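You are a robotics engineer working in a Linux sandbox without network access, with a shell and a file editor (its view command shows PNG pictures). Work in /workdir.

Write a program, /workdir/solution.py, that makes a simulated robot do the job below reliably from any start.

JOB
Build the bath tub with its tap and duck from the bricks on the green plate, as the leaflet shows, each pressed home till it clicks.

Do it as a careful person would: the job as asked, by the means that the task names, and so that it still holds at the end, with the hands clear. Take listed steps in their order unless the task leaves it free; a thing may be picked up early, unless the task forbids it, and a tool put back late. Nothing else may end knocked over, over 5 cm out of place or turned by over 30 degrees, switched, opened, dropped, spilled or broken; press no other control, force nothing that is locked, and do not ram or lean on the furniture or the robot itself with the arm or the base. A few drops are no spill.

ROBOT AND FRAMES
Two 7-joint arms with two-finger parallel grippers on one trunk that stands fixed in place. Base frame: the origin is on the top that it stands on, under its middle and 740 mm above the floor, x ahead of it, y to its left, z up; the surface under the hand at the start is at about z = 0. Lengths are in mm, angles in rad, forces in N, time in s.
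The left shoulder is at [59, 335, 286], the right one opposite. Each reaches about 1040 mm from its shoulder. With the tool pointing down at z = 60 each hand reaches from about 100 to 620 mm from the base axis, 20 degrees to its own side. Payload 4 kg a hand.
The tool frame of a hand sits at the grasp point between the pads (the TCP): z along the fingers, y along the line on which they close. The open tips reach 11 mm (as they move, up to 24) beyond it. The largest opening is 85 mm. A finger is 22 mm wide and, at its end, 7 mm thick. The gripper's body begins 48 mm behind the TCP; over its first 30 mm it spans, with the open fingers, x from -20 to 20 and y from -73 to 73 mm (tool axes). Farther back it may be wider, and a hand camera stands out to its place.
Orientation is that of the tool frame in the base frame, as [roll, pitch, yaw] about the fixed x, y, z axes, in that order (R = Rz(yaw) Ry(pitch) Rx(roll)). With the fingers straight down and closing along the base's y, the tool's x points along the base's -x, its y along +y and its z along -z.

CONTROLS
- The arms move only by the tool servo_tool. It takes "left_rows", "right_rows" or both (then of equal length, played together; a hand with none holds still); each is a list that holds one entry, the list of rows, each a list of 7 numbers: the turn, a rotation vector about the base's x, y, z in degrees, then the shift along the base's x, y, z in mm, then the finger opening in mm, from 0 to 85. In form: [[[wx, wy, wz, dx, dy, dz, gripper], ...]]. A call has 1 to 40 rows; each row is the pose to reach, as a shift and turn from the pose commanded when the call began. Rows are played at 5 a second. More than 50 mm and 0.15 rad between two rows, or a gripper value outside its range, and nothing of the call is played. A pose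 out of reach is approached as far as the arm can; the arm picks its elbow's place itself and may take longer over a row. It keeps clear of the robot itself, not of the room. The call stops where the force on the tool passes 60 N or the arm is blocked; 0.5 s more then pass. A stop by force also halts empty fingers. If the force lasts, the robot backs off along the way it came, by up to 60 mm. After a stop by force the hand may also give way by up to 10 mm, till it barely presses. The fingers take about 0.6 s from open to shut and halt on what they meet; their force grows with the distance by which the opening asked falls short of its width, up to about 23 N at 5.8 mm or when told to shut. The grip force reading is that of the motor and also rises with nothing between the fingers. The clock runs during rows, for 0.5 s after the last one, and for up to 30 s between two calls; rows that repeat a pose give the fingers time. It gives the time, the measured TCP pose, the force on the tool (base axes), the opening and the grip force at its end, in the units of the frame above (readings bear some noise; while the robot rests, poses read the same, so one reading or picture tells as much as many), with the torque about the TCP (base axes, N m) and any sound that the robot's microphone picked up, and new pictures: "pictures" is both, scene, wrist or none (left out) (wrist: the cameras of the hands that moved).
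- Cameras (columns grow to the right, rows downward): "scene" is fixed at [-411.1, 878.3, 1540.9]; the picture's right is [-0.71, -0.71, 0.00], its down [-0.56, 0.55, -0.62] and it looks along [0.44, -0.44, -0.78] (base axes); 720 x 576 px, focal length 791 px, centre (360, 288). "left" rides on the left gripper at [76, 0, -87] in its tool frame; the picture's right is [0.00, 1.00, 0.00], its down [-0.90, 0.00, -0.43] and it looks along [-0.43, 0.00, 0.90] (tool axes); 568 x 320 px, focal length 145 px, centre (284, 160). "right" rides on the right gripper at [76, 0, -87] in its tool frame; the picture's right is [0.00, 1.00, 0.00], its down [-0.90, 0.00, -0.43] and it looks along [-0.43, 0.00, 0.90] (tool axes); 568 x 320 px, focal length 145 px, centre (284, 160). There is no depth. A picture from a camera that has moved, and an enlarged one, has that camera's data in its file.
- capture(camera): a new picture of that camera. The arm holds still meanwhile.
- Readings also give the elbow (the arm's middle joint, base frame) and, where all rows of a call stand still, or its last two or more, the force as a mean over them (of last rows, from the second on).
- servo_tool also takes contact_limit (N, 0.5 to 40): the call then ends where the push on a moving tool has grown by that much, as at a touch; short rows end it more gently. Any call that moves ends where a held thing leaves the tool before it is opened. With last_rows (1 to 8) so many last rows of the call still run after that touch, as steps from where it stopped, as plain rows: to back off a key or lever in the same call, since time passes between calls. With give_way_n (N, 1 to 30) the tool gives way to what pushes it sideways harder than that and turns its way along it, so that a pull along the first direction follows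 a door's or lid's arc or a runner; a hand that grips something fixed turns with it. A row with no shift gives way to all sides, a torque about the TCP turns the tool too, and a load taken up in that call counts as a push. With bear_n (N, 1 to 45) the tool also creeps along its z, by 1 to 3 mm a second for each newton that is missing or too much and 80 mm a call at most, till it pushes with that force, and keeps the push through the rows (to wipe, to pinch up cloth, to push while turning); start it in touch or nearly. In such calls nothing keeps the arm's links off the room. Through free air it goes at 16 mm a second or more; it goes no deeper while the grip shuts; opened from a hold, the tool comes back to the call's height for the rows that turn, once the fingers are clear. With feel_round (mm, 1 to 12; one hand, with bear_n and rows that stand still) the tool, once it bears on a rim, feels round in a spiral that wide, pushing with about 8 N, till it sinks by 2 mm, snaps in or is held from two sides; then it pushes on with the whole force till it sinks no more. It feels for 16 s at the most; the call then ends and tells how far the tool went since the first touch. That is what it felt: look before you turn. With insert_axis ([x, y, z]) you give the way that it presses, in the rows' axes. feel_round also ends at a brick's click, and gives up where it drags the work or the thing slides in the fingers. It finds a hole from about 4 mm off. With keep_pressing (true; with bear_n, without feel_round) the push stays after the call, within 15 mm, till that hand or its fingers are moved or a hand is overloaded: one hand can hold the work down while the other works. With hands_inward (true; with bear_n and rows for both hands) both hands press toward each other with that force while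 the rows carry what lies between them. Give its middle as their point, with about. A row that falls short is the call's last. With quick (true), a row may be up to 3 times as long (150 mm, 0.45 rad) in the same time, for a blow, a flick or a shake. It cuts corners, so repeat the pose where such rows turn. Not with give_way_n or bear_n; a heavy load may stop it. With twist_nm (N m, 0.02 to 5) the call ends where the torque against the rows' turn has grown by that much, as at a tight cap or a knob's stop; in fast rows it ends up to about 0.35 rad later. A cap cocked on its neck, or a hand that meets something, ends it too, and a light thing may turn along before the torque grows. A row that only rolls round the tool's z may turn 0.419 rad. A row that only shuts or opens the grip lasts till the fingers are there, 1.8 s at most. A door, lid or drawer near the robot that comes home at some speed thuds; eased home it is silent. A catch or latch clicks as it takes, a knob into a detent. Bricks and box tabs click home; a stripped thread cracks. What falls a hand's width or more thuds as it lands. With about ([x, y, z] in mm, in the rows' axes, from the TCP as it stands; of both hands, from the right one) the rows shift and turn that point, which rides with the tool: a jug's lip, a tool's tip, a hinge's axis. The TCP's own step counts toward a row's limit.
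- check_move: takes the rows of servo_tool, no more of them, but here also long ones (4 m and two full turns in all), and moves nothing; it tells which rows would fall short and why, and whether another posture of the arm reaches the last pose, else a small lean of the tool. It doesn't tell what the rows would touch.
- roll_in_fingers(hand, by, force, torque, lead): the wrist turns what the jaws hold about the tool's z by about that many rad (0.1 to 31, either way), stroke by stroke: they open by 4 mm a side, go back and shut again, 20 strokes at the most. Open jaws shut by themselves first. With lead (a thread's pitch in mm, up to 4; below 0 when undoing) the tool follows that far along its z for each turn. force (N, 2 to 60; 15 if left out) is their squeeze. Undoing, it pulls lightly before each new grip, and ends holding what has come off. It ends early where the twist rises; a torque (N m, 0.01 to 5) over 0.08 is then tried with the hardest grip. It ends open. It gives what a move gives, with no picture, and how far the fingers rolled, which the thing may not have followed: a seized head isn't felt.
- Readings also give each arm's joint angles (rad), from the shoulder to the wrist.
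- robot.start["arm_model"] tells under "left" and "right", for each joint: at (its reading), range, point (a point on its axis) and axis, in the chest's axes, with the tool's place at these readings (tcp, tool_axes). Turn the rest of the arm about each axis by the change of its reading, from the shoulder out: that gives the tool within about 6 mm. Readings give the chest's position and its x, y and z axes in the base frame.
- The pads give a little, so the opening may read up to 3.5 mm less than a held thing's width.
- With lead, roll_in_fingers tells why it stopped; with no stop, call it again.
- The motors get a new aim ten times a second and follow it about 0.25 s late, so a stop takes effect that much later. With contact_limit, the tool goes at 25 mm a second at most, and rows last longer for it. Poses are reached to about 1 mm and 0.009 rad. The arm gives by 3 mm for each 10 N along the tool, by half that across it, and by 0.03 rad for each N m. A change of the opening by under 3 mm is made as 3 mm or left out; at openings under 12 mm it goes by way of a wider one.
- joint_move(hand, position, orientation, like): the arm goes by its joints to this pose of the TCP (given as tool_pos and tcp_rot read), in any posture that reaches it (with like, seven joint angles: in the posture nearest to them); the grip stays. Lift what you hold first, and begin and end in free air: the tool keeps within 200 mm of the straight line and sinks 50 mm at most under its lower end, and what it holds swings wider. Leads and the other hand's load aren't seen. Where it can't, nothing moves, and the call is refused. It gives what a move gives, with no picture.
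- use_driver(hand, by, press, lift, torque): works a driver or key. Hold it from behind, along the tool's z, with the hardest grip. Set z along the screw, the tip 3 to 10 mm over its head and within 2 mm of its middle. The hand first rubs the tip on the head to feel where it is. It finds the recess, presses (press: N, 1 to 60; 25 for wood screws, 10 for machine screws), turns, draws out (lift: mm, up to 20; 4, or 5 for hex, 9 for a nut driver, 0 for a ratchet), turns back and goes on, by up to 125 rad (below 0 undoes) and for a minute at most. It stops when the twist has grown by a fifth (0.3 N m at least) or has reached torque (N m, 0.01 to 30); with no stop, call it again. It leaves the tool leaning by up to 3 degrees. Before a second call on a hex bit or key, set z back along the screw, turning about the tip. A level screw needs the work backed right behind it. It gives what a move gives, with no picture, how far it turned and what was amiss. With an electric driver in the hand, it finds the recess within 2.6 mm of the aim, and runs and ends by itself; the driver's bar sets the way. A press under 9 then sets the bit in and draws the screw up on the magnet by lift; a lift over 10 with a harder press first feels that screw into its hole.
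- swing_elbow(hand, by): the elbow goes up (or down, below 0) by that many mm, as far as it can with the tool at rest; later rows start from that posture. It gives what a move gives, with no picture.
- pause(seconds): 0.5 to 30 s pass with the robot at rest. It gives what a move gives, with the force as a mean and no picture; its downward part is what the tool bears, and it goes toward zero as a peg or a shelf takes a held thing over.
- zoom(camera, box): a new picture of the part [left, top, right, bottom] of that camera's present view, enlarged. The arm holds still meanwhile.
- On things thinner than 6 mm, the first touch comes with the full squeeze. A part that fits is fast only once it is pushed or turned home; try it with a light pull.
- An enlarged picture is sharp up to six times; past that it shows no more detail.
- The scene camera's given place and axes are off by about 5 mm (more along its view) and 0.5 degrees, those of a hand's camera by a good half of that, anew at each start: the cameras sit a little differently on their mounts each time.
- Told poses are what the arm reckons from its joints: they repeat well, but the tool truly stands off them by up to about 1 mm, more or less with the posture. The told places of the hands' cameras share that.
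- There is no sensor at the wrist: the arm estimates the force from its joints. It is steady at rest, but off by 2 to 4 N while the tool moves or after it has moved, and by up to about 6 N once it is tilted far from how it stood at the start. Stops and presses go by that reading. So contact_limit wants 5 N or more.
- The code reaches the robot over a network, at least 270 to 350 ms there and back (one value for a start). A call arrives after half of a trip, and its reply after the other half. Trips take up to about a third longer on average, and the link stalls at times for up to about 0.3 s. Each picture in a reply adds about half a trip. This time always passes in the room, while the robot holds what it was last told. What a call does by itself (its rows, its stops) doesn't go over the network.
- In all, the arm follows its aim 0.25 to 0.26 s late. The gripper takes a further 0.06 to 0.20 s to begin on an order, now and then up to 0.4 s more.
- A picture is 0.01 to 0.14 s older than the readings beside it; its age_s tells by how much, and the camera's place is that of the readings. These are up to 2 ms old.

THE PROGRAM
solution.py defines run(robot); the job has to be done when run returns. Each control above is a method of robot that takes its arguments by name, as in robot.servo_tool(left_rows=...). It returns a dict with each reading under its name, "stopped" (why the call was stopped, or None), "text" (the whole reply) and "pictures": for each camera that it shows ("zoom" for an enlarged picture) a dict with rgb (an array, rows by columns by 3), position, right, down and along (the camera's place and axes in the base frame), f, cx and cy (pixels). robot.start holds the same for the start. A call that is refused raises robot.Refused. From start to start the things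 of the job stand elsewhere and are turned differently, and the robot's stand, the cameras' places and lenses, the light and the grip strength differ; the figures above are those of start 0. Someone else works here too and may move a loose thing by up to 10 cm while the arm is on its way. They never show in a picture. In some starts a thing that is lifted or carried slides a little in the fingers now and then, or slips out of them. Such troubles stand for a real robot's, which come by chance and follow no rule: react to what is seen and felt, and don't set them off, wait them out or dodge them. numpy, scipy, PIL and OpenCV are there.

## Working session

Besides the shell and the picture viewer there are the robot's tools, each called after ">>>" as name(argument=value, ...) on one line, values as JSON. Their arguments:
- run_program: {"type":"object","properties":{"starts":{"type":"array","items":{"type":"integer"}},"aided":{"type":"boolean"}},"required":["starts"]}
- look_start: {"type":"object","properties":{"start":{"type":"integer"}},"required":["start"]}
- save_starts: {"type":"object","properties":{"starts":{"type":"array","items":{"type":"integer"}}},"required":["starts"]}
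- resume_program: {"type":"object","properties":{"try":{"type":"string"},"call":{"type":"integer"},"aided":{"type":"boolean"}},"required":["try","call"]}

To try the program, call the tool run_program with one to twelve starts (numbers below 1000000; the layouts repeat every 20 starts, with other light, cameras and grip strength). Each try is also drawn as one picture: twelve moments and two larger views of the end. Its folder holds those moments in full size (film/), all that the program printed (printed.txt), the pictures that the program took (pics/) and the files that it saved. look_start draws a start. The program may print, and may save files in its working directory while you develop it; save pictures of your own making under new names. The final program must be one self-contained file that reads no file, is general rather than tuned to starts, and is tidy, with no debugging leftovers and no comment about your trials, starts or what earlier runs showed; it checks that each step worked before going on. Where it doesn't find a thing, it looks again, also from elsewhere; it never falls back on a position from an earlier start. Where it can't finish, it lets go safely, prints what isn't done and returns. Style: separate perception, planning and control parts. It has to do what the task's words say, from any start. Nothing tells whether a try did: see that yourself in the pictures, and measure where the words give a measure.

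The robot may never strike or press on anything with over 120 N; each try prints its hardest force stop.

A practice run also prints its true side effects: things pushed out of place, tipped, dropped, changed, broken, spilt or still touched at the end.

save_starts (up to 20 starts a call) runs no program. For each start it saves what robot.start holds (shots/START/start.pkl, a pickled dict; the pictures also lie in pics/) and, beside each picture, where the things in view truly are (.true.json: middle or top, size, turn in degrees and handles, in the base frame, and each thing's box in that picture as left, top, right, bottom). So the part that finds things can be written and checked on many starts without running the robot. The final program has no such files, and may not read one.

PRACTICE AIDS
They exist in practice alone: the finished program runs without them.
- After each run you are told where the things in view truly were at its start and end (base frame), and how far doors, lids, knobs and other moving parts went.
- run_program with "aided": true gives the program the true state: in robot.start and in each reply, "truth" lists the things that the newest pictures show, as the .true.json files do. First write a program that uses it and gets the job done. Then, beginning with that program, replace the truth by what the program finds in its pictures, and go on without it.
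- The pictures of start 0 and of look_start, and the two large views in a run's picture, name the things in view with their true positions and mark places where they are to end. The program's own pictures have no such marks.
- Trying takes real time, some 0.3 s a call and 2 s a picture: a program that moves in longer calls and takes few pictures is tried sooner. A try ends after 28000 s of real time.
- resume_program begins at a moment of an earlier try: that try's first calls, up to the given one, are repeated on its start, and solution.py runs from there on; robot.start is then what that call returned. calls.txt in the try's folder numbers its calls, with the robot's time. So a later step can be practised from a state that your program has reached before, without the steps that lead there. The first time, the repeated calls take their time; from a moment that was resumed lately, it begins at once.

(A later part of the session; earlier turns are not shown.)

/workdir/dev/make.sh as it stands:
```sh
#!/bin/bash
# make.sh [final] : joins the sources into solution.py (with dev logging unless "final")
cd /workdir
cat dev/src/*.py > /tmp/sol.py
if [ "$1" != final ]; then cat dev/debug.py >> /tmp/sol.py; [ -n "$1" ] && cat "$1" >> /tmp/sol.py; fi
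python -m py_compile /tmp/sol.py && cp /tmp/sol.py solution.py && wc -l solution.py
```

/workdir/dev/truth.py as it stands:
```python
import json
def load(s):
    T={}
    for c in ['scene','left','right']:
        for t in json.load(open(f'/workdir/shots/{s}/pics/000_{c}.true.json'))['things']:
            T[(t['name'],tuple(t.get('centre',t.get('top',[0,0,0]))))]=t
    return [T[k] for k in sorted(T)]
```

```bash
cd /workdir; cat dev/src/e_job.py; cat /tmp/t_plan.py; cat dev/lib.py
```

```text
# ======================================================================================
# The job
# ======================================================================================

READY = STUD_H + 1.5          # a held piece is lined up this far above its place
SHY = 1.0                     # and this far away from a neighbour on its own level
GRIP_PUSH, FINGER_PUSH = 24.0, 40.0
MOST_TRIES = 24               # for one piece

# Where the left hand looks at the whole table from, as x, y, z and yaw; the right hand mirrors it.
LOOKOUTS = [(289, 270, 344, 0), (200, 200, 290, 0), (300, 400, 300, 0.9), (330, 190, 290, -0.6)]


def hand_pose(x, y, z, yaw):
    return pose_of((x, y, z), (0, 0, yaw)) @ TOOL_DOWN


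def screened(views, screens):
    """The same views with some more things in their way."""
    copies = [copy.copy(view) for view in views]
    for view in copies:
        view.screens = view.screens + screens
    return copies


def misfit_of(kind, pose, target):
    """How far a piece stands above its place at the most, and how far aside."""
    points = footprint(kind, -4)
    off = apply(inverse(target) @ pose, points) - points
    return off[:, 2].max(), np.linalg.norm(off[:, :2], axis=1).max()


class Job:
    def __init__(self, robot):
        self.arms = [Arm(robot, side) for side in ("left", "right")]
        self.world = World()
        self.world.set_fixed(None, table_grid(), self.shoulders)
        self.uncalibrated = list(self.arms)
        self.clicks_before = 0
        self.unchecked = False        # a piece has been let go on the work and not yet been found home

    @property
    def shoulders(self):
        return [arm.reach.shoulder for arm in self.arms]

    @property
    def clicks(self):
        """Clicks heard since the last piece went home."""
        return sum(arm.clicks for arm in self.arms) - self.clicks_before

    # ---- moving about

    def move(self, arm, goal):
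        load = arm.load and apply(arm.load.hold, footprint(arm.load.kind))
        if not arm.follow(route(arm, goal, self.world.travel_heights(), load)):
            raise Setback(f"the {arm.side} arm did not get to its goal")

    def park(self, arm):
        side = np.sign(arm.reach.shoulder[1])
        goal = hand_pose(*arm.reach.shoulder[:2] + [190, side * 230], 330, side * 0.85)
        if not within(arm.pose, goal, 20, 0.2):
            self.move(arm, goal)
            arm.untwist()

    def travel(self, arm, goal, opening=None):
        """Takes one hand to a goal, with the other out of its way."""
        for other in self.arms:
            if other is not arm:
                self.park(other)
        if opening is not None:
            arm.asked_opening = opening
        self.move(arm, goal)

    # ---- taking stock

    def go_to_lookouts(self, x, y, z, yaw):
        for arm in sorted(self.arms, key=lambda arm: arm.pose[2, 3]):
            side, arm.asked_opening = np.sign(arm.reach.shoulder[1]), 85.0
            self.move(arm, hand_pose(x, side * y, z, side * yaw))
            arm.untwist()

    def find_plate(self):
        for lookout in LOOKOUTS:
            self.go_to_lookouts(*lookout)
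            for arm in self.arms:
                if fit := find_work(arm.look(Arm.FAR_TILES), 0, AREA_LOW, AREA_HIGH):
                    self.world.work = fit.pose
                    return
        raise Setback("the base plate is not to be seen")

    def survey(self):
        """Finds the work, the loose pieces and the fixed things, from as many lookouts as that takes."""
        shots = []
        for lookout in LOOKOUTS:
            self.go_to_lookouts(*lookout)
            shots += [(arm.look_wide(), arm.look(Arm.FAR_TILES)) for arm in self.arms]
            self.read_survey(shots)
            if not self.world.missing:
                return

    def read_survey(self, shots):
        """Takes in pairs of a wide view and its enlarged views."""
        world = self.world
        fits = [fit for _, views in shots if (fit := find_work(views, world.built, AREA_LOW, AREA_HIGH))]
        if fits:
            world.work = nearest_turn(BASE, max(fits, key=lambda fit: fit.score * math.sqrt(fit.samples)).pose, world.work)
        grounds = [(pose_of((0, 0, BOARD_H / 2)), 900.0), *((ground, 130.0) for ground in world.ledges)]
        found = [(piece, views[0]) for _, views in shots for ground in grounds for piece in self.pieces_in(views, *ground)]
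        covers = [corners_of(piece.kind, piece.pose) for piece, _ in found]
        covers += [corners_of(kind, world.work @ place) for kind, place in work_parts(world.built)]
        board, wood, seen = table_layers([wide for wide, _ in shots], BOARD_H, covers)
        corners = find_board(board, seen, world.work[:3, 3])
        far_edge = corners[:, 0].max() if corners is not None else max(cover[:, 0].max() for cover in covers)
        world.set_fixed(corners, backdrop_heights(wood, seen, far_edge + 12), self.shoulders)
        world.pieces = []
        for piece, view in sorted(found, key=lambda pair: pair[0].score):
            world.note(world.settled(piece, view.pose[:3, 3]))

    def pieces_in(self, views, ground, reach):
        """The loose pieces that some views show whole, on a plane and round its origin."""
        views = screened(views, self.world.work_screens())
        found = identify(views, ground, np.full(2, -reach), np.full(2, reach))
        return [piece for piece in found if shown_whole(views, piece) and not self.world.in_work(piece)]

    def see_work(self, views):
        pose = track_work(views, self.world.built, self.world.work)
        if pose is None:
            raise Setback("the base plate is not where it was")
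        self.world.work = pose

    def calibrate(self, arm):
        """Finds how the camera truly sits on the hand, from three sights of the base plate and a touch on it."""
        world, sights = self.world, []
        middle = world.work[:3, 3]
        bearing = arm.reach.wrist(hand_pose(*middle, 0))[1]
        for roll in (-1.6, 1.6, 0):
            self.travel(arm, hand_pose(*middle[:2], 150, bearing + roll), 85.0)
            views = arm.look()
            self.see_work(views)
            sights.append((views[0].told, inverse(views[0].pose) @ world.work))
        spots = [hand_pose(*apply(world.work, [x, 0, BASE.height + STUD_H + tip_reach(0)]), bearing) for x in (0, 16, -16, 32, -32)]
        touch = min(spots, key=lambda spot: max(1.0, arm.reach.strain(spot)))
        arm.asked_opening = 0.0
        arm.go(raised(touch, 12), 25)
        touched = not arm.go(raised(touch, -10), 3, contact_limit=6)
        height = arm.pose[2, 3] - tip_reach(0) - STUD_H - BASE.height
        arm.rise(40)
        mount, plate, misfit = solve_mount(sights, height)
        if not touched or misfit > 2.5 or np.linalg.norm(mount[:3, 3]) > 12:
            raise Setback(f"the sights of the {arm.side} camera do not agree")
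        arm.mount, world.work = mount, plate

    def take_stock(self):
        """At the start and after a setback: empties the hands and finds everything anew."""
        world = self.world
        if self.uncalibrated:
            self.find_plate()
        while self.uncalibrated:
            self.calibrate(self.uncalibrated[-1])
            self.uncalibrated.pop()
        for arm in self.arms:
            if arm.load:
                self.set_down(arm)
        self.survey()
        if self.unchecked or any(piece.kind is MODEL[world.built][0] and within(piece.pose, world.target, 15, math.inf)
                                 for piece in world.pieces):
            self.secure(self.look_over(world.target))
        if world.built == 0:
            tap_end = min(place[0, 3] for _, place in MODEL)
            world.work = max((world.work @ turn_z(turn) for turn in BASE.turns),
                             key=lambda pose: world.margin_on_board(apply(pose, [tap_end, 0, 0])))

    def look_over(self, place):
        """Brings a hand to where its camera looks down on a place of the work, from a new side each time."""
        heights, world = self.world.heights(grow=10, grow_work=10), self.world
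        options = []
        for arm, quarter in itertools.product(self.arms, range(4)):
            pose = hand_pose(*place[:2, 3], place[2, 3] + 30 + HOVER, yaw_of(world.work) + quarter * math.pi / 2)
            pose = raised(pose, max(0.0, 15 - clearance(heights, pose, hand_points(46))))
            options.append((arm.reach.strain(pose) + 5 * world.times_tried(pose), arm, pose))
        _, arm, pose = min(options, key=lambda option: option[0])
        world.tried.append(pose)
        self.travel(arm, pose, 46.0)
        return arm

    # ---- taking a piece

    def look_at(self, arm, piece):
        """The pieces that a hand sees from over a known one. That one is also sought where it should lie."""
        views = arm.look()
        fresh = self.pieces_in(views, upright(piece.pose), 150.0)
        if not any(overlapping(other, piece) for other in fresh):
            again = track_piece(views, piece.kind, piece.pose)
            if again and again.score > 0.5 and not self.world.in_work(again):
                fresh.append(again)
        for other in fresh:
            other.pose = upright(other.pose) if tilt_of(other.pose) < 0.03 else other.pose
        return fresh

    def approach(self):
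        """Brings a hand over the next piece, until a look from there bears out the plan. Gives the grasp."""
        world, fresh = self.world, []
        for _ in range(7):
            grasp = plan_grasp(world, self.arms)
            if grasp is None:
                world.tried.clear()
                raise Setback(f"no {MODEL[world.built][0].name} is to be had")
            if grasp.piece in fresh and within(grasp.arm.pose, grasp.hover, 14, 0.35):
                return grasp
            world.tried.append(grasp.tool)
            self.travel(grasp.arm, grasp.hover, max(46.0, grasp.opening))
            fresh = self.look_at(grasp.arm, grasp.piece)
            world.pieces.remove(grasp.piece)
            for piece in fresh:
                world.note(piece)
            if not any(overlapping(piece, grasp.piece) or piece.kind is grasp.piece.kind for piece in fresh):
                raise Setback(f"the {grasp.piece.kind.name} is not where it was")
            world.tried.pop()
        raise Setback("the looks at a piece do not agree")

    def pick(self, grasp):
        arm, kind = grasp.arm, grasp.piece.kind
        self.world.tried.append(grasp.tool)
        arm.asked_opening = grasp.opening
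        arrived = arm.go(grasp.entry, contact_limit=12) and arm.go(grasp.tool, 5, contact_limit=8)
        if not within(arm.pose, grasp.tool, 2.5, 0.04):
            arm.go(grasp.entry)
            raise Setback(f"the fingers did not get down to the {kind.name}")
        if not arrived:
            arm.rise(1.5)
        arm.grip(0.0)
        self.world.pieces.remove(grasp.piece)
        if not arm.holds(grasp.width):
            arm.grip(grasp.opening)
            arm.go(grasp.entry)
            raise Setback(f"the fingers did not get hold of the {kind.name}")
        arm.load = Load(kind, grasp.hold, grasp.width)
        arm.go(grasp.entry, 8)

    def see_load(self, arm, views):
        """Measures how the piece lies in the hand. Gives its pose."""
        load = arm.load
        piece = track_piece(views, load.kind, arm.pose @ load.hold)
        if piece is None:
            raise Setback(f"the {load.kind.name} is not to be seen in the hand")
        load.hold = inverse(arm.pose) @ piece.pose
        return piece.pose

    def set_down(self, arm):
        """Puts the held piece on a free spot. One that hangs askew is let go from an upright hand."""
        world, load = self.world, arm.load
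        square = pose_of((0, 0, tip_reach(load.width) + 8)) @ TOOL_DOWN
        for hold in (load.hold, square):
            spot = plan_set_down(world, self.arms, arm, load.kind, hold, load.width)
            if spot is not None:
                break
        else:
            world.tried.clear()
            raise Setback(f"there is no free spot for the {load.kind.name}")
        tool = spot @ inverse(hold)
        world.tried.append(tool)
        self.travel(arm, raised(tool, HOVER))
        world.tried.pop()
        if hold is load.hold and (piece := track_piece(arm.look(), load.kind, arm.pose @ hold)):
            hold = inverse(arm.pose) @ piece.pose
            tool = spot @ inverse(hold)
        if arm.go(raised(tool, 10), contact_limit=8):
            arm.go(raised(tool, -10), 2, contact_limit=5)
        pose = upright(arm.pose @ hold)
        world.note(Piece(load.kind, raised(pose, heights_at(world.fixed, pose[:3, 3]) - pose[2, 3])))
        arm.release(10)
        arm.rise(HOVER)

    # ---- building it in

    def sight(self, arm):
        """Measures the held piece and the work in the same pictures. Gives how far it is above and aside of its place."""
        views = arm.look()
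        pose = self.see_load(arm, views)
        self.see_work(screened(views, [box_of(arm.load.kind, pose, 1.5)]))
        return misfit_of(arm.load.kind, pose, self.world.target)

    def can_build_in(self, arm):
        """Whether the piece still lies in the fingers so that it can be pressed home."""
        tool = inverse(arm.load.hold)
        tips = apply(tool, [0, 0, tip_reach(arm.load.width)])
        return (tilt_of(tool) < 0.2 and abs(tips[0] - bearing_middle(self.world.built)) < 9 and tips[2] > -1
                and placing_strain(self.world, arm, arm.load.hold, self.world.heights()) < math.inf)

    def line_up(self, arm, offset):
        """Brings the held piece to just above its studs, `offset` aside. Tells whether it got there.

        The arm makes small turns only roughly, so a piece that is nearly square is shifted and not turned.
        """
        world, kind = self.world, arm.load.kind
        for tolerance in np.linspace(0.5, 1.0, 8):
            self.sight(arm)
            if not self.can_build_in(arm):
                return False
            pose, goal = arm.pose @ arm.load.hold, world.target @ pose_of((*offset, READY))
            step, turn = goal[:3, 3] - pose[:3, 3], rotvec_of(inverse(goal) @ pose)
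            square = np.all(np.abs(turn) < tolerance * np.array([0.02, 0.02, min(0.018, 0.65 / kind.half[0])]))
            if square and np.all(np.abs(step) < tolerance * np.array([1, 1, 1.5])):
                return True
            tool = pose_of(step) @ arm.pose if square else goal @ inverse(arm.load.hold)
            if math.hypot(*step[:2]) > 12:
                self.travel(arm, raised(tool, world.headroom - READY))
            elif not arm.settle(tool):
                arm.rise(10)
        return False

    def sits_on_studs(self, arm):
        """After a push with no click: whether the piece had better be let go and pressed from above."""
        high, aside = self.sight(arm)
        if high < STUD_H - 0.8 or (aside < 1.3 and high < READY and not self.can_build_in(arm)):
            return True
        arm.rise(5)
        if self.sight(arm)[0] > high + 2:
            return False
        arm.rise(-5)
        return True

    def place(self, arm):
        """Presses the held piece onto its studs. Tells whether it sits on them."""
        world, shy = self.world, np.array([SHY * free_side(self.world.built), 0])
        world.tried.append(world.target @ inverse(arm.load.hold))
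        self.travel(arm, raised(world.tried[-1], world.headroom))
        for offset in np.array([(0, 0), (0, 0), (0.6, 0), (-0.6, 0), (0, 0.6), (0, -0.6)]):
            if not self.line_up(arm, offset + shy):
                break
            goal = apply(world.target, [*(offset + 0.2 * shy), STUD_H + 0.3])
            arm.shift(goal - (arm.pose @ arm.load.hold)[:3, 3])
            arm.press(GRIP_PUSH, lambda sink, push: self.clicks or sink > READY or (push > 14 and sink < 0.9))
            if self.clicks or self.sits_on_studs(arm):
                self.unchecked = True
                arm.release(14)
                arm.rise(HOVER)
                return True
        arm.rise(world.headroom)
        return False

    def push_home(self, arm, spots):
        """Presses on the piece's studs with the shut fingertips."""
        kind, target = MODEL[self.world.built][0], self.world.target
        heading = nearest_turn(BASE, target, arm.pose @ TOOL_DOWN)
        arm.grip(0.0)
        for x in spots:
            clicks = self.clicks
            above = hand_pose(*apply(target, [x, 0, kind.height + 2 * STUD_H + 2 + tip_reach(0)]), yaw_of(heading))
            if arm.go(above, contact_limit=8):
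                arm.press(FINGER_PUSH, lambda sink, push: self.clicks > clicks)
            arm.go(raised(above, 4))

    def secure(self, arm):
        """Checks that the piece on the work is home, and presses it home if it is not."""
        world = self.world
        kind, lookout = MODEL[world.built][0], arm.pose
        for attempt in range(3):
            views = arm.look()
            self.see_work(screened(views, [box_of(kind, world.target, 3.0)]))
            piece = track_piece(views, kind, world.target)
            if piece is None or world.in_work(piece):
                self.unchecked = self.clicks > 0
                raise Setback(f"the {kind.name} is not where it was put")
            high, aside = misfit_of(kind, piece.pose, world.target)
            if abs(high) < 1.3 and aside < 1.3 and (self.clicks or attempt == 2):
                world.pieces = [other for other in world.pieces if not overlapping(other, piece)]
                world.built, world.tried = world.built + 1, []
                self.clicks_before += self.clicks
                self.unchecked = False
                return
            if aside > 1.8 or attempt == 2:
                break
            self.push_home(arm, [np.mean(joint) for joint in joints_of(world.built)])
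            arm.go(lookout)
            arm.grip(46.0)
        world.note(piece)
        self.unchecked = False

    def advance(self):
        """One step: builds in the next piece, or moves a piece to where it can be taken better."""
        grasp = self.approach()
        self.pick(grasp)
        if grasp.direct and self.place(grasp.arm):
            self.secure(grasp.arm)
        else:
            self.set_down(grasp.arm)

    def build(self):
        """Works through the leaflet. Gives the setback that it could not get past, or None."""
        tries, setback = Counter(), None
        while self.world.built < len(MODEL):
            tries[self.world.built] += 1
            if tries[self.world.built] > MOST_TRIES:
                return setback or Setback("it would not go home")
            try:
                if self.uncalibrated or setback:
                    self.take_stock()
                    setback = None
                else:
                    self.advance()
            except Setback as trouble:
                setback = trouble
        return None

    def clear_hands(self):
        for arm in self.arms:
            try:
                if arm.load:
                    self.set_down(arm)
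                self.park(arm)
            except Setback as trouble:
                print(f"The {arm.side} hand could not be cleared away: {trouble}.")


def run(robot):
    job = Job(robot)
    setback = job.build()
    job.clear_hands()
    if setback:
        left = ", ".join(kind.name for kind, _ in MODEL[job.world.built:])
        print(f"Not done ({setback}). Still to be built in: {left}.")
    else:
        print("The bath tub is built.")
exec(open('/workdir/dev/lib.py').read())
import pickle,time
from truth import load
NAMES={'pink round':FOOT,'white two-by-eight':WHITE_8,'white two-by-four':WHITE_4,'white two-by-two':WHITE_2,'light blue':WATER,'grey round':PIPE,'grey two-by-three':SPOUT,'yellow two-by-three':BODY,'orange':BEAK,'yellow two-by-two':HEAD}
class A:
    def __init__(s,st,side):
        s.side=side; s.reach=Reach(st,side); s.pose=pose_of((250,560 if side=='left' else -560,330))@turn_z(0.8 if side=='left' else -0.8)@TOOL_DOWN; s.joints=np.zeros(7); s.opening=46
for s in range(20):
    st=pickle.load(open(f'/workdir/shots/{s}/start.pkl','rb')); arms=[A(st,'left'),A(st,'right')]
    w=World(); T=load(s); bd=table_grid()
    for t in T:
        if 'leaflet' in t['name']:
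            x0=t['centre'][0]-96
            for k in range(0,140,2): fill(bd,[[x0+k,95],[x0+k,640],[800,640],[800,95]],min(275,10+2*k))
        if 'green' in t['name']: w.work=pose_of((*t['centre'][:2],6),(0,0,math.radians(t['yaw'])))
        for n,k in NAMES.items():
            if t['name'].startswith(n): w.pieces.append(Piece(k,pose_of((*t['centre'][:2],0.0),(0,0,math.radians(t['yaw'])))))
    w.set_fixed(None,bd,[a.reach.shoulder for a in arms])
    out=[]; t0=time.time()
    while w.built<14:
        g=plan_grasp(w,arms)
        if g is None: out.append('NONE'); w.built+=1; continue
        r=route(g.arm,g.hover,w.travel_heights())
        w.pieces.remove(g.piece)
        tag=g.arm.side[0].upper()+('' if g.opening==46 else str(g.opening))
        if g.direct: w.built+=1; out.append(tag)
        else:
            g.arm.pose=g.hover
            p=plan_set_down(w,arms,g.arm,g.piece.kind,g.hold,g.width)
            out.append(f"[{tag} lean{math.degrees(tilt_of(g.tool)):.0f} {g.piece.kind.name} {g.piece.pose[:2,3].round().astype(int).tolist()}->{p[:2,3].round().astype(int).tolist()}]")
            w.pieces.append(Piece(g.piece.kind,p))
            g.arm.__init__(st,g.arm.side)
        if len(out)>30: break
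    print(s,f'{time.time()-t0:.1f}s',' '.join(out))
import sys,glob,json,re,os
sys.path.insert(0,'/workdir/dev')
import numpy as np, cv2
from PIL import Image
src=''.join(open(f).read() for f in sorted(glob.glob('/workdir/dev/src/*.py')))
exec(compile(src,'/tmp/joined.py','exec'),globals()); open('/tmp/joined.py','w').write(src)
def pic(path):
    d=json.load(open(path[:-4]+'.json')); d={k:np.array(v) if isinstance(v,list) else v for k,v in d.items()}
    d['rgb']=np.array(Image.open(path).convert('RGB')); return d
def save(ims,cols,path='/tmp/m0.png',scale=1):
    h=max(i.shape[0] for i in ims); w=max(i.shape[1] for i in ims); rows=(len(ims)+cols-1)//cols
    out=np.zeros((rows*h,cols*w,3),np.uint8)
    for k,i in enumerate(ims):
        if i.ndim==2: i=np.dstack([i]*3)
        out[(k//cols)*h:(k//cols)*h+i.shape[0],(k%cols)*w:(k%cols)*w+i.shape[1]]=np.clip(i,0,255)
    if scale!=1: out=cv2.resize(out,None,fx=scale,fy=scale,interpolation=cv2.INTER_AREA)
    Image.fromarray(out).save(path)
def stitch(ps):
    x0=[-p['cx'] for p in ps]; y0=[-p['cy'] for p in ps]; X=min(x0); Y=min(y0)
    out=np.zeros((int(round(max(y0)-Y))+320,int(round(max(x0)-X))+568,3),np.uint8)
    for p,x,y in zip(ps,x0,y0): out[int(round(y-Y)):int(round(y-Y))+320,int(round(x-X)):int(round(x-X))+568]=p['rgb']
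    return dict(ps[0],rgb=out,cx=-X,cy=-Y)
def pics(run):
    d=f'/workdir/runs/{run}/pics/'
    return [d+f for f in sorted(os.listdir(d),key=lambda f:int(f.split('_')[0])) if f.endswith('.png') and not f.startswith('000')]
def draw(view,parts,pose,scale=2):
    im=cv2.resize(view.rgb,None,fx=scale,fy=scale,interpolation=cv2.INTER_CUBIC).clip(0,255).astype(np.uint8)
    rows=visible_edges(view,parts,pose)
    for p in (view.project(apply(pose,rows[:,:3]))+.5)*scale-.5: cv2.circle(im,tuple(np.round(p*8).astype(int)),8,(0,255,0),-1,cv2.LINE_AA,3)
    return im
def mounts(run):
    out=[]
    for l in open(f'/workdir/runs/{run}/log.txt'):
        m=re.search(r'MOUNT (\[.*?\]) r(\[.*?\])',l)
        if m: out.append(pose_of(eval(m.group(1)),np.radians(eval(m.group(2)))))
    return dict(r=out[0],l=out[1])
def tool_at(run,call):
    last=None
    for l in open(f'/workdir/runs/{run}/log.txt'):
        m=re.match(r'\[(\d+) .*?\]   \. ([lr]) .*? -> (\[.*?\]) yaw(\S+) .* o(\S+) ',l)
        if m and int(m.group(1))<=call: last=m
    return last.group(2),float(last.group(5))
CAM=np.eye(4); CAM[:3,:3]=np.array([[0,1,0],[-0.9,0,-0.43],[-0.43,0,0.9]]).T; CAM[:3,:3]=Rotation.from_matrix(CAM[:3,:3]).as_matrix(); CAM[:3,3]=[76,0,-87]
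def views_at(run,call,ordinals):
    side,op=tool_at(run,call); P=pics(run); vs=[]
    for i in ordinals:
        p=pic(P[i-1]); tool=View(p).told@inverse(CAM)
        vs.append(View(p,mounts(run)[side],[(tool,lo-1.5,hi+1.5) for lo,hi in hand_boxes(op)[:-1]]))
    return vs,tool
def show(p): return f"{np.round(p[:3,3],2).tolist()} r{np.round(np.degrees(rotvec_of(p)),1).tolist()}"
```

```bash
cd /workdir; dev/make.sh; time python /tmp/t_plan.py
```

```text
1758 solution.py
0 1.7s L R R R L R R [L lean17 light blue 2x4 plate [484, 364]->[390, 220]] L R L R L L R
1 1.5s L L R L R R L R L R [L lean34 grey 2x3 plate [172, 437]->[350, 240]] L L L R
2 1.7s L R R R L L L L R L [R62 lean0 grey 2x3 plate [169, 277]->[330, 220]] L L L R
3 1.6s L L R R L R L L R L R R L R
4 2.1s L [L lean17 pink round brick [280, 424]->[350, 260]] L R L L [R lean26 white 2x4 brick [217, -408]->[350, -240]] R L R R R R R L R
5 1.7s L R R L L L L L R L [L lean34 grey 2x3 plate [172, 424]->[350, 240]] L L L R
6 2.2s L R R L L L L R R [R lean9 grey round brick [303, -367]->[350, -240]] R [R lean17 grey 2x3 plate [158, 315]->[330, 220]] L L L L
7 1.8s L L R R L R L [L lean9 light blue 2x4 plate [184, -314]->[330, -220]] R R R [L lean43 grey 2x3 plate [170, 330]->[330, 220]] L L R R
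8 2.2s L L R L L L L L L [R lean17 grey round brick [297, -361]->[350, -240]] R [R lean9 grey 2x3 plate [161, 288]->[330, 220]] L L L R
9 2.0s L L R L R L R [L lean9 light blue 2x4 plate [430, 368]->[350, 240]] L R L [R62 lean0 grey 2x3 plate [160, 376]->[330, 220]] L [L lean17 yellow 2x3 brick [274, 441]->[350, 240]] L [L lean17 orange 2x3 plate [165, -348]->[330, -220]] R NONE
10 2.3s L L R R L L L L L [R lean17 grey round brick [237, -421]->[350, -240]] R [R62 lean9 grey 2x3 plate [160, 348]->[330, 220]] L L L R
11 1.6s L L R L L L R L R L R L R R
12 1.7s L R R R L L L L R L [L lean17 grey 2x3 plate [192, 483]->[350, 240]] L [L lean17 yellow 2x3 brick [271, 380]->[350, 240]] L R R
13 1.8s L L R L L [R lean17 white 2x4 brick [265, -374]->[350, -220]] R R [L lean9 light blue 2x4 plate [468, 355]->[390, 220]] L R L R L L NONE
14 2.4s L L R R L L L R L [R lean26 grey round brick [203, -406]->[350, -240]] R [R62 lean0 grey 2x3 plate [160, 285]->[330, 220]] L [L lean26 yellow 2x3 brick [268, 421]->[350, 240]] L L R
15 2.7s L [L lean17 pink round brick [266, 410]->[350, 260]] L R L L L L L R [R lean17 grey round brick [282, -370]->[350, -240]] R R L [R62 lean26 orange 2x3 plate [200, -415]->[350, -240]] R L
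16 2.0s L L R L L L L L R L [R62 lean0 grey 2x3 plate [160, 355]->[330, 220]] L [L lean17 yellow 2x3 brick [243, 413]->[350, 240]] L [R lean43 orange 2x3 plate [161, -421]->[350, -240]] R R
17 1.8s L L R L41 L [R78 lean9 white 2x4 brick [304, -367]->[350, -240]] R L L R R [R62 lean0 grey 2x3 plate [176, 296]->[330, 220]] L L L L
18 1.3s L L R L L [R lean17 white 2x4 brick [275, -404]->[350, -240]] R L L R NONE R L L R
19 1.1s L L R L R L L L R NONE R L L R
real	0m37.877s
user	0m37.539s
sys	0m0.416s
```

>>> run_program(starts=[103,104,105,111,114,113], aided=true)

```text
start 103: the program ran to its end; ended at 869 s after 496 calls; force stops 0; side effects: none; picture: runs/017_start103/film.png
truly, at the start (base frame, mm): green base plate middle [323.0, 24.0, 11.0], turned -91.0 degrees; pink round brick middle [352.0, 414.0, 12.0], turned -123.0 degrees; pink round brick middle [272.0, -157.0, 18.0], turned 97.0 degrees; white two-by-eight brick middle [428.0, -248.0, 18.0], turned -129.0 degrees; white two-by-four brick middle [317.0, 234.0, 18.0], turned 92.0 degrees; white two-by-two brick middle [344.0, 151.0, 18.0], turned -84.0 degrees; white two-by-four brick middle [336.0, -357.0, 18.0], turned 75.0 degrees; light blue two-by-four building plate middle [184.0, -170.0, 5.0], turned 96.0 degrees; light blue two-by-four building plate middle [450.0, 309.0, 11.0], turned 91.0 degrees; grey round brick middle [236.0, 94.0, 18.0], turned 138.0 degrees; grey round brick middle [328.0, -257.0, 18.0], turned -168.0 degrees; grey two-by-three building plate middle [203.0, 270.0, 9.0], turned -46.0 degrees; yellow two-by-three brick middle [303.0, 335.0, 18.0], turned 62.0 degrees; orange two-by-three building plate middle [214.0, -250.0, 9.0],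 turned -80.0 degrees; purple t-shirt middle [626.0, -272.0, 31.0], its own corners (two of the hem, then the upper outer ends) [[594.0, -283.0, 9.0], [620.0, -290.0, 1.0], [684.0, -358.0, 1.0], [599.0, -172.0, 2.0]], the middle of its top edge [670.0, -255.0, 2.0], 21% lying open; brick tub leaflet middle [620.0, 301.0, 133.0], turned -93.0 degrees
truly, at the end (base frame, mm): green base plate middle [369.0, -143.0, 11.0], turned 149.0 degrees; pink round brick middle [410.0, -167.0, 24.0], turned 149.0 degrees; pink round brick middle [328.0, -118.0, 24.0], turned -121.0 degrees; white two-by-eight brick middle [431.0, 60.0, 18.0], turned -71.0 degrees; white two-by-four brick middle [317.0, 234.0, 18.0], turned 93.0 degrees; white two-by-two brick middle [344.0, 151.0, 18.0], turned -84.0 degrees; white two-by-four brick middle [336.0, -357.0, 18.0], turned 75.0 degrees; light blue two-by-four building plate middle [184.0, -170.0, 5.0], turned 96.0 degrees; light blue two-by-four building plate middle [450.0, 309.0, 11.0], turned 91.0 degrees; grey round brick middle [236.0, 94.0, 18.0], turned 138.0 degrees; grey round brick middle [328.0, -257.0, 18.0], turned -168.0 degrees; grey two-by-three building plate middle [203.0, 270.0, 9.0], turned -46.0 degrees; yellow two-by-three brick middle [303.0, 335.0, 18.0], turned 62.0 degrees; orange two-by-three building plate middle [214.0, -250.0, 9.0], turned -80.0 degrees; yellow two-by-two brick middle [185.0, 174.0, 12.0], turned -152.0 degrees
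Not done (it would not go home). Still to be built in: white 2x8 brick, white 2x4 brick, white 2x2 brick, white 2x4 brick, light blue 2x4 plate, light blue 2x4 plate, grey round brick, grey round brick, grey 2x3 plate, yellow 2x3 brick, orange 2x3 plate, yellow 2x2 brick.

start 104: the program ran to its end; ended at 724 s after 437 calls; force stops 0; side effects: none; picture: runs/017_start104/film.png
truly, at the start (base frame, mm): green base plate middle [339.0, 52.0, 11.0], turned -41.0 degrees; pink round brick middle [280.0, 424.0, 12.0], turned 75.0 degrees; pink round brick middle [216.0, -176.0, 15.0], turned -167.0 degrees; white two-by-eight brick middle [460.0, -234.0, 18.0], turned -93.0 degrees; white two-by-four brick middle [326.0, 205.0, 18.0], turned 173.0 degrees; white two-by-two brick middle [416.0, 234.0, 18.0], turned 44.0 degrees; white two-by-four brick middle [217.0, -408.0, 12.0], turned 143.0 degrees; light blue two-by-four building plate middle [358.0, -144.0, 11.0], turned -173.0 degrees; light blue two-by-four building plate middle [488.0, 316.0, 11.0], turned -95.0 degrees; grey round brick middle [257.0, 242.0, 18.0], turned 92.0 degrees; grey round brick middle [331.0, -397.0, 12.0], turned -124.0 degrees; grey two-by-three building plate middle [179.0, 330.0, 5.0], turned 4.0 degrees; yellow two-by-three brick middle [278.0, 332.0, 18.0], turned -6.0 degrees; orange two-by-three building plate middle [259.0, -284.0, 11.0], turned 4.0 degrees; yellow two-by-two brick middle [186.0, 107.0, 12.0], turned 89.0 degrees; play board middle [360.0, 0.0, 3.0], turned -90.0 degrees
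truly, at the end (base frame, mm): green base plate middle [342.0, 54.0, 11.0], turned -40.0 degrees; pink round brick middle [305.0, 85.0, 24.0], turned 50.0 degrees; pink round brick middle [379.0, 23.0, 24.0], turned -130.0 degrees; white two-by-eight brick middle [342.0, 54.0, 43.0], turned -40.0 degrees; white two-by-four brick middle [379.0, 23.0, 63.0], turned 140.0 degrees; white two-by-two brick middle [342.0, 54.0, 63.0], turned 50.0 degrees; white two-by-four brick middle [305.0, 85.0, 63.0], turned -40.0 degrees; light blue two-by-four building plate middle [305.0, 85.0, 75.0], turned 140.0 degrees; light blue two-by-four building plate middle [354.0, 44.0, 75.0], turned 140.0 degrees; grey round brick middle [391.0, 13.0, 101.0], turned 140.0 degrees; grey round brick middle [391.0, 13.0, 82.0], turned -130.0 degrees; grey two-by-three building plate middle [385.0, 18.0, 114.0], turned -40.0 degrees; yellow two-by-three brick middle [311.0, 79.0, 88.0], turned 140.0 degrees; orange two-by-three building plate middle [323.0, 69.0, 101.0], turned -40.0 degrees; yellow two-by-two brick middle [317.0, 74.0, 114.0], turned 50.0 degrees
The bath tub is built.

start 105: the program ran to its end; ended at 848 s after 535 calls; force stops 0; side effects: none; picture: runs/017_start105/film.png
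truly, at the start (base frame, mm): green base plate middle [372.0, 132.0, 11.0], turned -165.0 degrees; pink round brick middle [319.0, 552.0, 12.0], turned -82.0 degrees; pink round brick middle [201.0, -25.0, 12.0], turned -103.0 degrees; white two-by-eight brick middle [418.0, -116.0, 18.0], turned -156.0 degrees; white two-by-four brick middle [439.0, 335.0, 18.0], turned 85.0 degrees; white two-by-two brick middle [385.0, 259.0, 18.0], turned 2.0 degrees; white two-by-four brick middle [273.0, -329.0, 12.0], turned -135.0 degrees; light blue two-by-four building plate middle [189.0, -85.0, 5.0], turned -16.0 degrees; light blue two-by-four building plate middle [449.0, 424.0, 11.0], turned -161.0 degrees; grey round brick middle [272.0, 265.0, 18.0], turned -89.0 degrees; grey round brick middle [264.0, -204.0, 18.0], turned 79.0 degrees; grey two-by-three building plate middle [172.0, 424.0, 5.0], turned 8.0 degrees; yellow two-by-three brick middle [364.0, 408.0, 18.0], turned -153.0 degrees; orange two-by-three building plate middle [269.0, -156.0, 11.0], turned 2.0 degrees; yellow two-by-two brick middle [185.0, 260.0, 12.0], turned -70.0 degrees; brick tub leaflet middle [618.0, 433.0, 133.0], turned -90.0 degrees
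truly, at the end (base frame, mm): green base plate middle [375.0, 132.0, 11.0], turned -165.0 degrees; pink round brick middle [329.0, 120.0, 24.0], turned -165.0 degrees; pink round brick middle [422.0, 145.0, 24.0], turned 15.0 degrees; white two-by-eight brick middle [375.0, 132.0, 43.0], turned -165.0 degrees; white two-by-four brick middle [329.0, 119.0, 63.0], turned 15.0 degrees; white two-by-two brick middle [376.0, 132.0, 63.0], turned 15.0 degrees; white two-by-four brick middle [422.0, 145.0, 63.0], turned 15.0 degrees; light blue two-by-four building plate middle [360.0, 128.0, 75.0], turned 15.0 degrees; light blue two-by-four building plate middle [422.0, 144.0, 75.0], turned -165.0 degrees; grey round brick middle [314.0, 115.0, 101.0], turned -75.0 degrees; grey round brick middle [314.0, 115.0, 82.0], turned -165.0 degrees; grey two-by-three building plate middle [322.0, 117.0, 114.0], turned 15.0 degrees; yellow two-by-three brick middle [414.0, 142.0, 88.0], turned -165.0 degrees; orange two-by-three building plate middle [399.0, 138.0, 101.0], turned 15.0 degrees; yellow two-by-two brick middle [407.0, 140.0, 114.0], turned -75.0 degrees
The bath tub is built.

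start 111: the program ran to its end; ended at 691 s after 444 calls; force stops 0; side effects: none; picture: runs/017_start111/film.png
truly, at the start (base frame, mm): green base plate middle [332.0, 2.0, 11.0], turned 31.0 degrees; pink round brick middle [322.0, 339.0, 18.0], turned 14.0 degrees; pink round brick middle [181.0, -128.0, 12.0], turned 77.0 degrees; white two-by-eight brick middle [397.0, -197.0, 18.0], turned 86.0 degrees; white two-by-four brick middle [340.0, 177.0, 18.0], turned -75.0 degrees; white two-by-two brick middle [400.0, 154.0, 18.0], turned 89.0 degrees; white two-by-four brick middle [252.0, -218.0, 18.0], turned -105.0 degrees; light blue two-by-four building plate middle [292.0, -128.0, 11.0], turned 1.0 degrees; light blue two-by-four building plate middle [459.0, 333.0, 11.0], turned 121.0 degrees; grey round brick middle [186.0, -38.0, 12.0], turned -66.0 degrees; grey round brick middle [312.0, -264.0, 18.0], turned -88.0 degrees; grey two-by-three building plate middle [242.0, 299.0, 11.0], turned -129.0 degrees; yellow two-by-three brick middle [403.0, 405.0, 12.0], turned 11.0 degrees; orange two-by-three building plate middle [358.0, -356.0, 11.0], turned 7.0 degrees; yellow two-by-two brick middle [211.0, 135.0, 15.0], turned -68.0 degrees; brick tub leaflet middle [622.0, 337.0, 133.0], turned -92.0 degrees
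truly, at the end (base frame, mm): green base plate middle [335.0, 1.0, 11.0], turned 30.0 degrees; pink round brick middle [293.0, -23.0, 24.0], turned 30.0 degrees; pink round brick middle [376.0, 25.0, 24.0], turned 30.0 degrees; white two-by-eight brick middle [335.0, 1.0, 43.0], turned -150.0 degrees; white two-by-four brick middle [376.0, 25.0, 63.0], turned 30.0 degrees; white two-by-two brick middle [335.0, 1.0, 63.0], turned 120.0 degrees; white two-by-four brick middle [293.0, -23.0, 63.0], turned 30.0 degrees; light blue two-by-four building plate middle [293.0, -23.0, 76.0], turned 30.0 degrees; light blue two-by-four building plate middle [349.0, 9.0, 75.0], turned -150.0 degrees; grey round brick middle [390.0, 33.0, 82.0], turned -60.0 degrees; grey round brick middle [390.0, 33.0, 101.0], turned -150.0 degrees; grey two-by-three building plate middle [384.0, 29.0, 114.0], turned -150.0 degrees; yellow two-by-three brick middle [300.0, -19.0, 88.0], turned 30.0 degrees; orange two-by-three building plate middle [314.0, -11.0, 101.0], turned 30.0 degrees; yellow two-by-two brick middle [307.0, -15.0, 114.0], turned -60.0 degrees
The bath tub is built.

start 114: the program ran to its end; ended at 923 s after 571 calls; force stops 0; side effects: none; picture: runs/017_start114/film.png
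truly, at the start (base frame, mm): green base plate middle [401.0, -2.0, 11.0], turned -172.0 degrees; pink round brick middle [358.0, 415.0, 12.0], turned -65.0 degrees; pink round brick middle [219.0, -101.0, 15.0], turned 19.0 degrees; white two-by-eight brick middle [381.0, -214.0, 18.0], turned 92.0 degrees; white two-by-four brick middle [330.0, 165.0, 18.0], turned 88.0 degrees; white two-by-two brick middle [435.0, 223.0, 18.0], turned -14.0 degrees; white two-by-four brick middle [349.0, -347.0, 18.0], turned 119.0 degrees; light blue two-by-four building plate middle [318.0, -186.0, 11.0], turned 91.0 degrees; light blue two-by-four building plate middle [450.0, 309.0, 11.0], turned 91.0 degrees; grey round brick middle [250.0, 87.0, 18.0], turned 42.0 degrees; grey round brick middle [203.0, -406.0, 12.0], turned -95.0 degrees; yellow two-by-three brick middle [268.0, 421.0, 12.0], turned 99.0 degrees; orange two-by-three building plate middle [222.0, -280.0, 11.0], turned 18.0 degrees; yellow two-by-two brick middle [245.0, 140.0, 18.0], turned -77.0 degrees; purple t-shirt middle [626.0, -272.0, 31.0], its own corners (two of the hem, then the upper outer ends) [[594.0, -283.0, 9.0], [620.0, -290.0, 1.0], [684.0, -358.0, 1.0], [599.0, -172.0, 2.0]], the middle of its top edge [670.0, -255.0, 2.0], 21% lying open; brick tub leaflet middle [620.0, 310.0, 133.0], turned -90.0 degrees
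truly, at the end (base frame, mm): green base plate middle [398.0, -4.0, 11.0], turned -173.0 degrees; pink round brick middle [350.0, -10.0, 24.0], turned -173.0 degrees; pink round brick middle [446.0, 2.0, 24.0], turned 7.0 degrees; white two-by-eight brick middle [398.0, -4.0, 43.0], turned -173.0 degrees; white two-by-four brick middle [446.0, 2.0, 63.0], turned 7.0 degrees; white two-by-two brick middle [398.0, -4.0, 63.0], turned 7.0 degrees; white two-by-four brick middle [350.0, -10.0, 63.0], turned -173.0 degrees; light blue two-by-four building plate middle [382.0, -6.0, 75.0], turned 7.0 degrees; light blue two-by-four building plate middle [446.0, 2.0, 75.0], turned 7.0 degrees; grey round brick middle [334.0, -12.0, 82.0], turned 97.0 degrees; grey round brick middle [335.0, -12.0, 101.0], turned -83.0 degrees; grey two-by-three building plate middle [342.0, -11.0, 114.0], turned -173.0 degrees; yellow two-by-three brick middle [438.0, 1.0, 88.0], turned -173.0 degrees; orange two-by-three building plate middle [422.0, -1.0, 101.0], turned 7.0 degrees; yellow two-by-two brick middle [430.0, 0.0, 114.0], turned -173.0 degrees
The bath tub is built.

start 113: the program ran to its end; ended at 848 s after 531 calls; force stops 0; side effects: none; picture: runs/017_start113/film.png
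truly, at the start (base frame, mm): green base plate middle [358.0, 15.0, 11.0], turned 88.0 degrees; pink round brick middle [389.0, 431.0, 12.0], turned -78.0 degrees; pink round brick middle [180.0, -177.0, 12.0], turned -102.0 degrees; white two-by-eight brick middle [391.0, -322.0, 18.0], turned -179.0 degrees; white two-by-four brick middle [334.0, 186.0, 18.0], turned 6.0 degrees; white two-by-two brick middle [413.0, 180.0, 18.0], turned -18.0 degrees; white two-by-four brick middle [265.0, -374.0, 16.0], turned -19.0 degrees; light blue two-by-four building plate middle [357.0, -128.0, 11.0], turned -88.0 degrees; light blue two-by-four building plate middle [468.0, 355.0, 11.0], turned -28.0 degrees; grey round brick middle [230.0, -77.0, 18.0], turned -100.0 degrees; grey round brick middle [309.0, -266.0, 18.0], turned 124.0 degrees; grey two-by-three building plate middle [183.0, 263.0, 5.0], turned 105.0 degrees; yellow two-by-three brick middle [313.0, 336.0, 18.0], turned 84.0 degrees; orange two-by-three building plate middle [202.0, -241.0, 5.0], turned -94.0 degrees; yellow two-by-two brick middle [212.0, 122.0, 16.0], turned 64.0 degrees; play board middle [360.0, 0.0, 3.0], turned -90.0 degrees
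truly, at the end (base frame, mm): green base plate middle [422.0, 12.0, 11.0], turned 86.0 degrees; pink round brick middle [419.0, -36.0, 24.0], turned -94.0 degrees; pink round brick middle [425.0, 60.0, 24.0], turned -94.0 degrees; white two-by-eight brick middle [422.0, 12.0, 43.0], turned -94.0 degrees; white two-by-four brick middle [419.0, -36.0, 63.0], turned 86.0 degrees; white two-by-two brick middle [422.0, 12.0, 63.0], turned -4.0 degrees; white two-by-four brick middle [425.0, 60.0, 63.0], turned 86.0 degrees; light blue two-by-four building plate middle [421.0, -4.0, 75.0], turned -94.0 degrees; light blue two-by-four building plate middle [425.0, 60.0, 75.0], turned -94.0 degrees; grey round brick middle [418.0, -52.0, 82.0], turned -94.0 degrees; grey round brick middle [418.0, -52.0, 101.0], turned 176.0 degrees; grey two-by-three building plate middle [418.0, -44.0, 114.0], turned 86.0 degrees; yellow two-by-three brick middle [425.0, 52.0, 88.0], turned -94.0 degrees; orange two-by-three building plate middle [424.0, 36.0, 101.0], turned -94.0 degrees; yellow two-by-two brick middle [424.0, 44.0, 114.0], turned 87.0 degrees
The bath tub is built.
```

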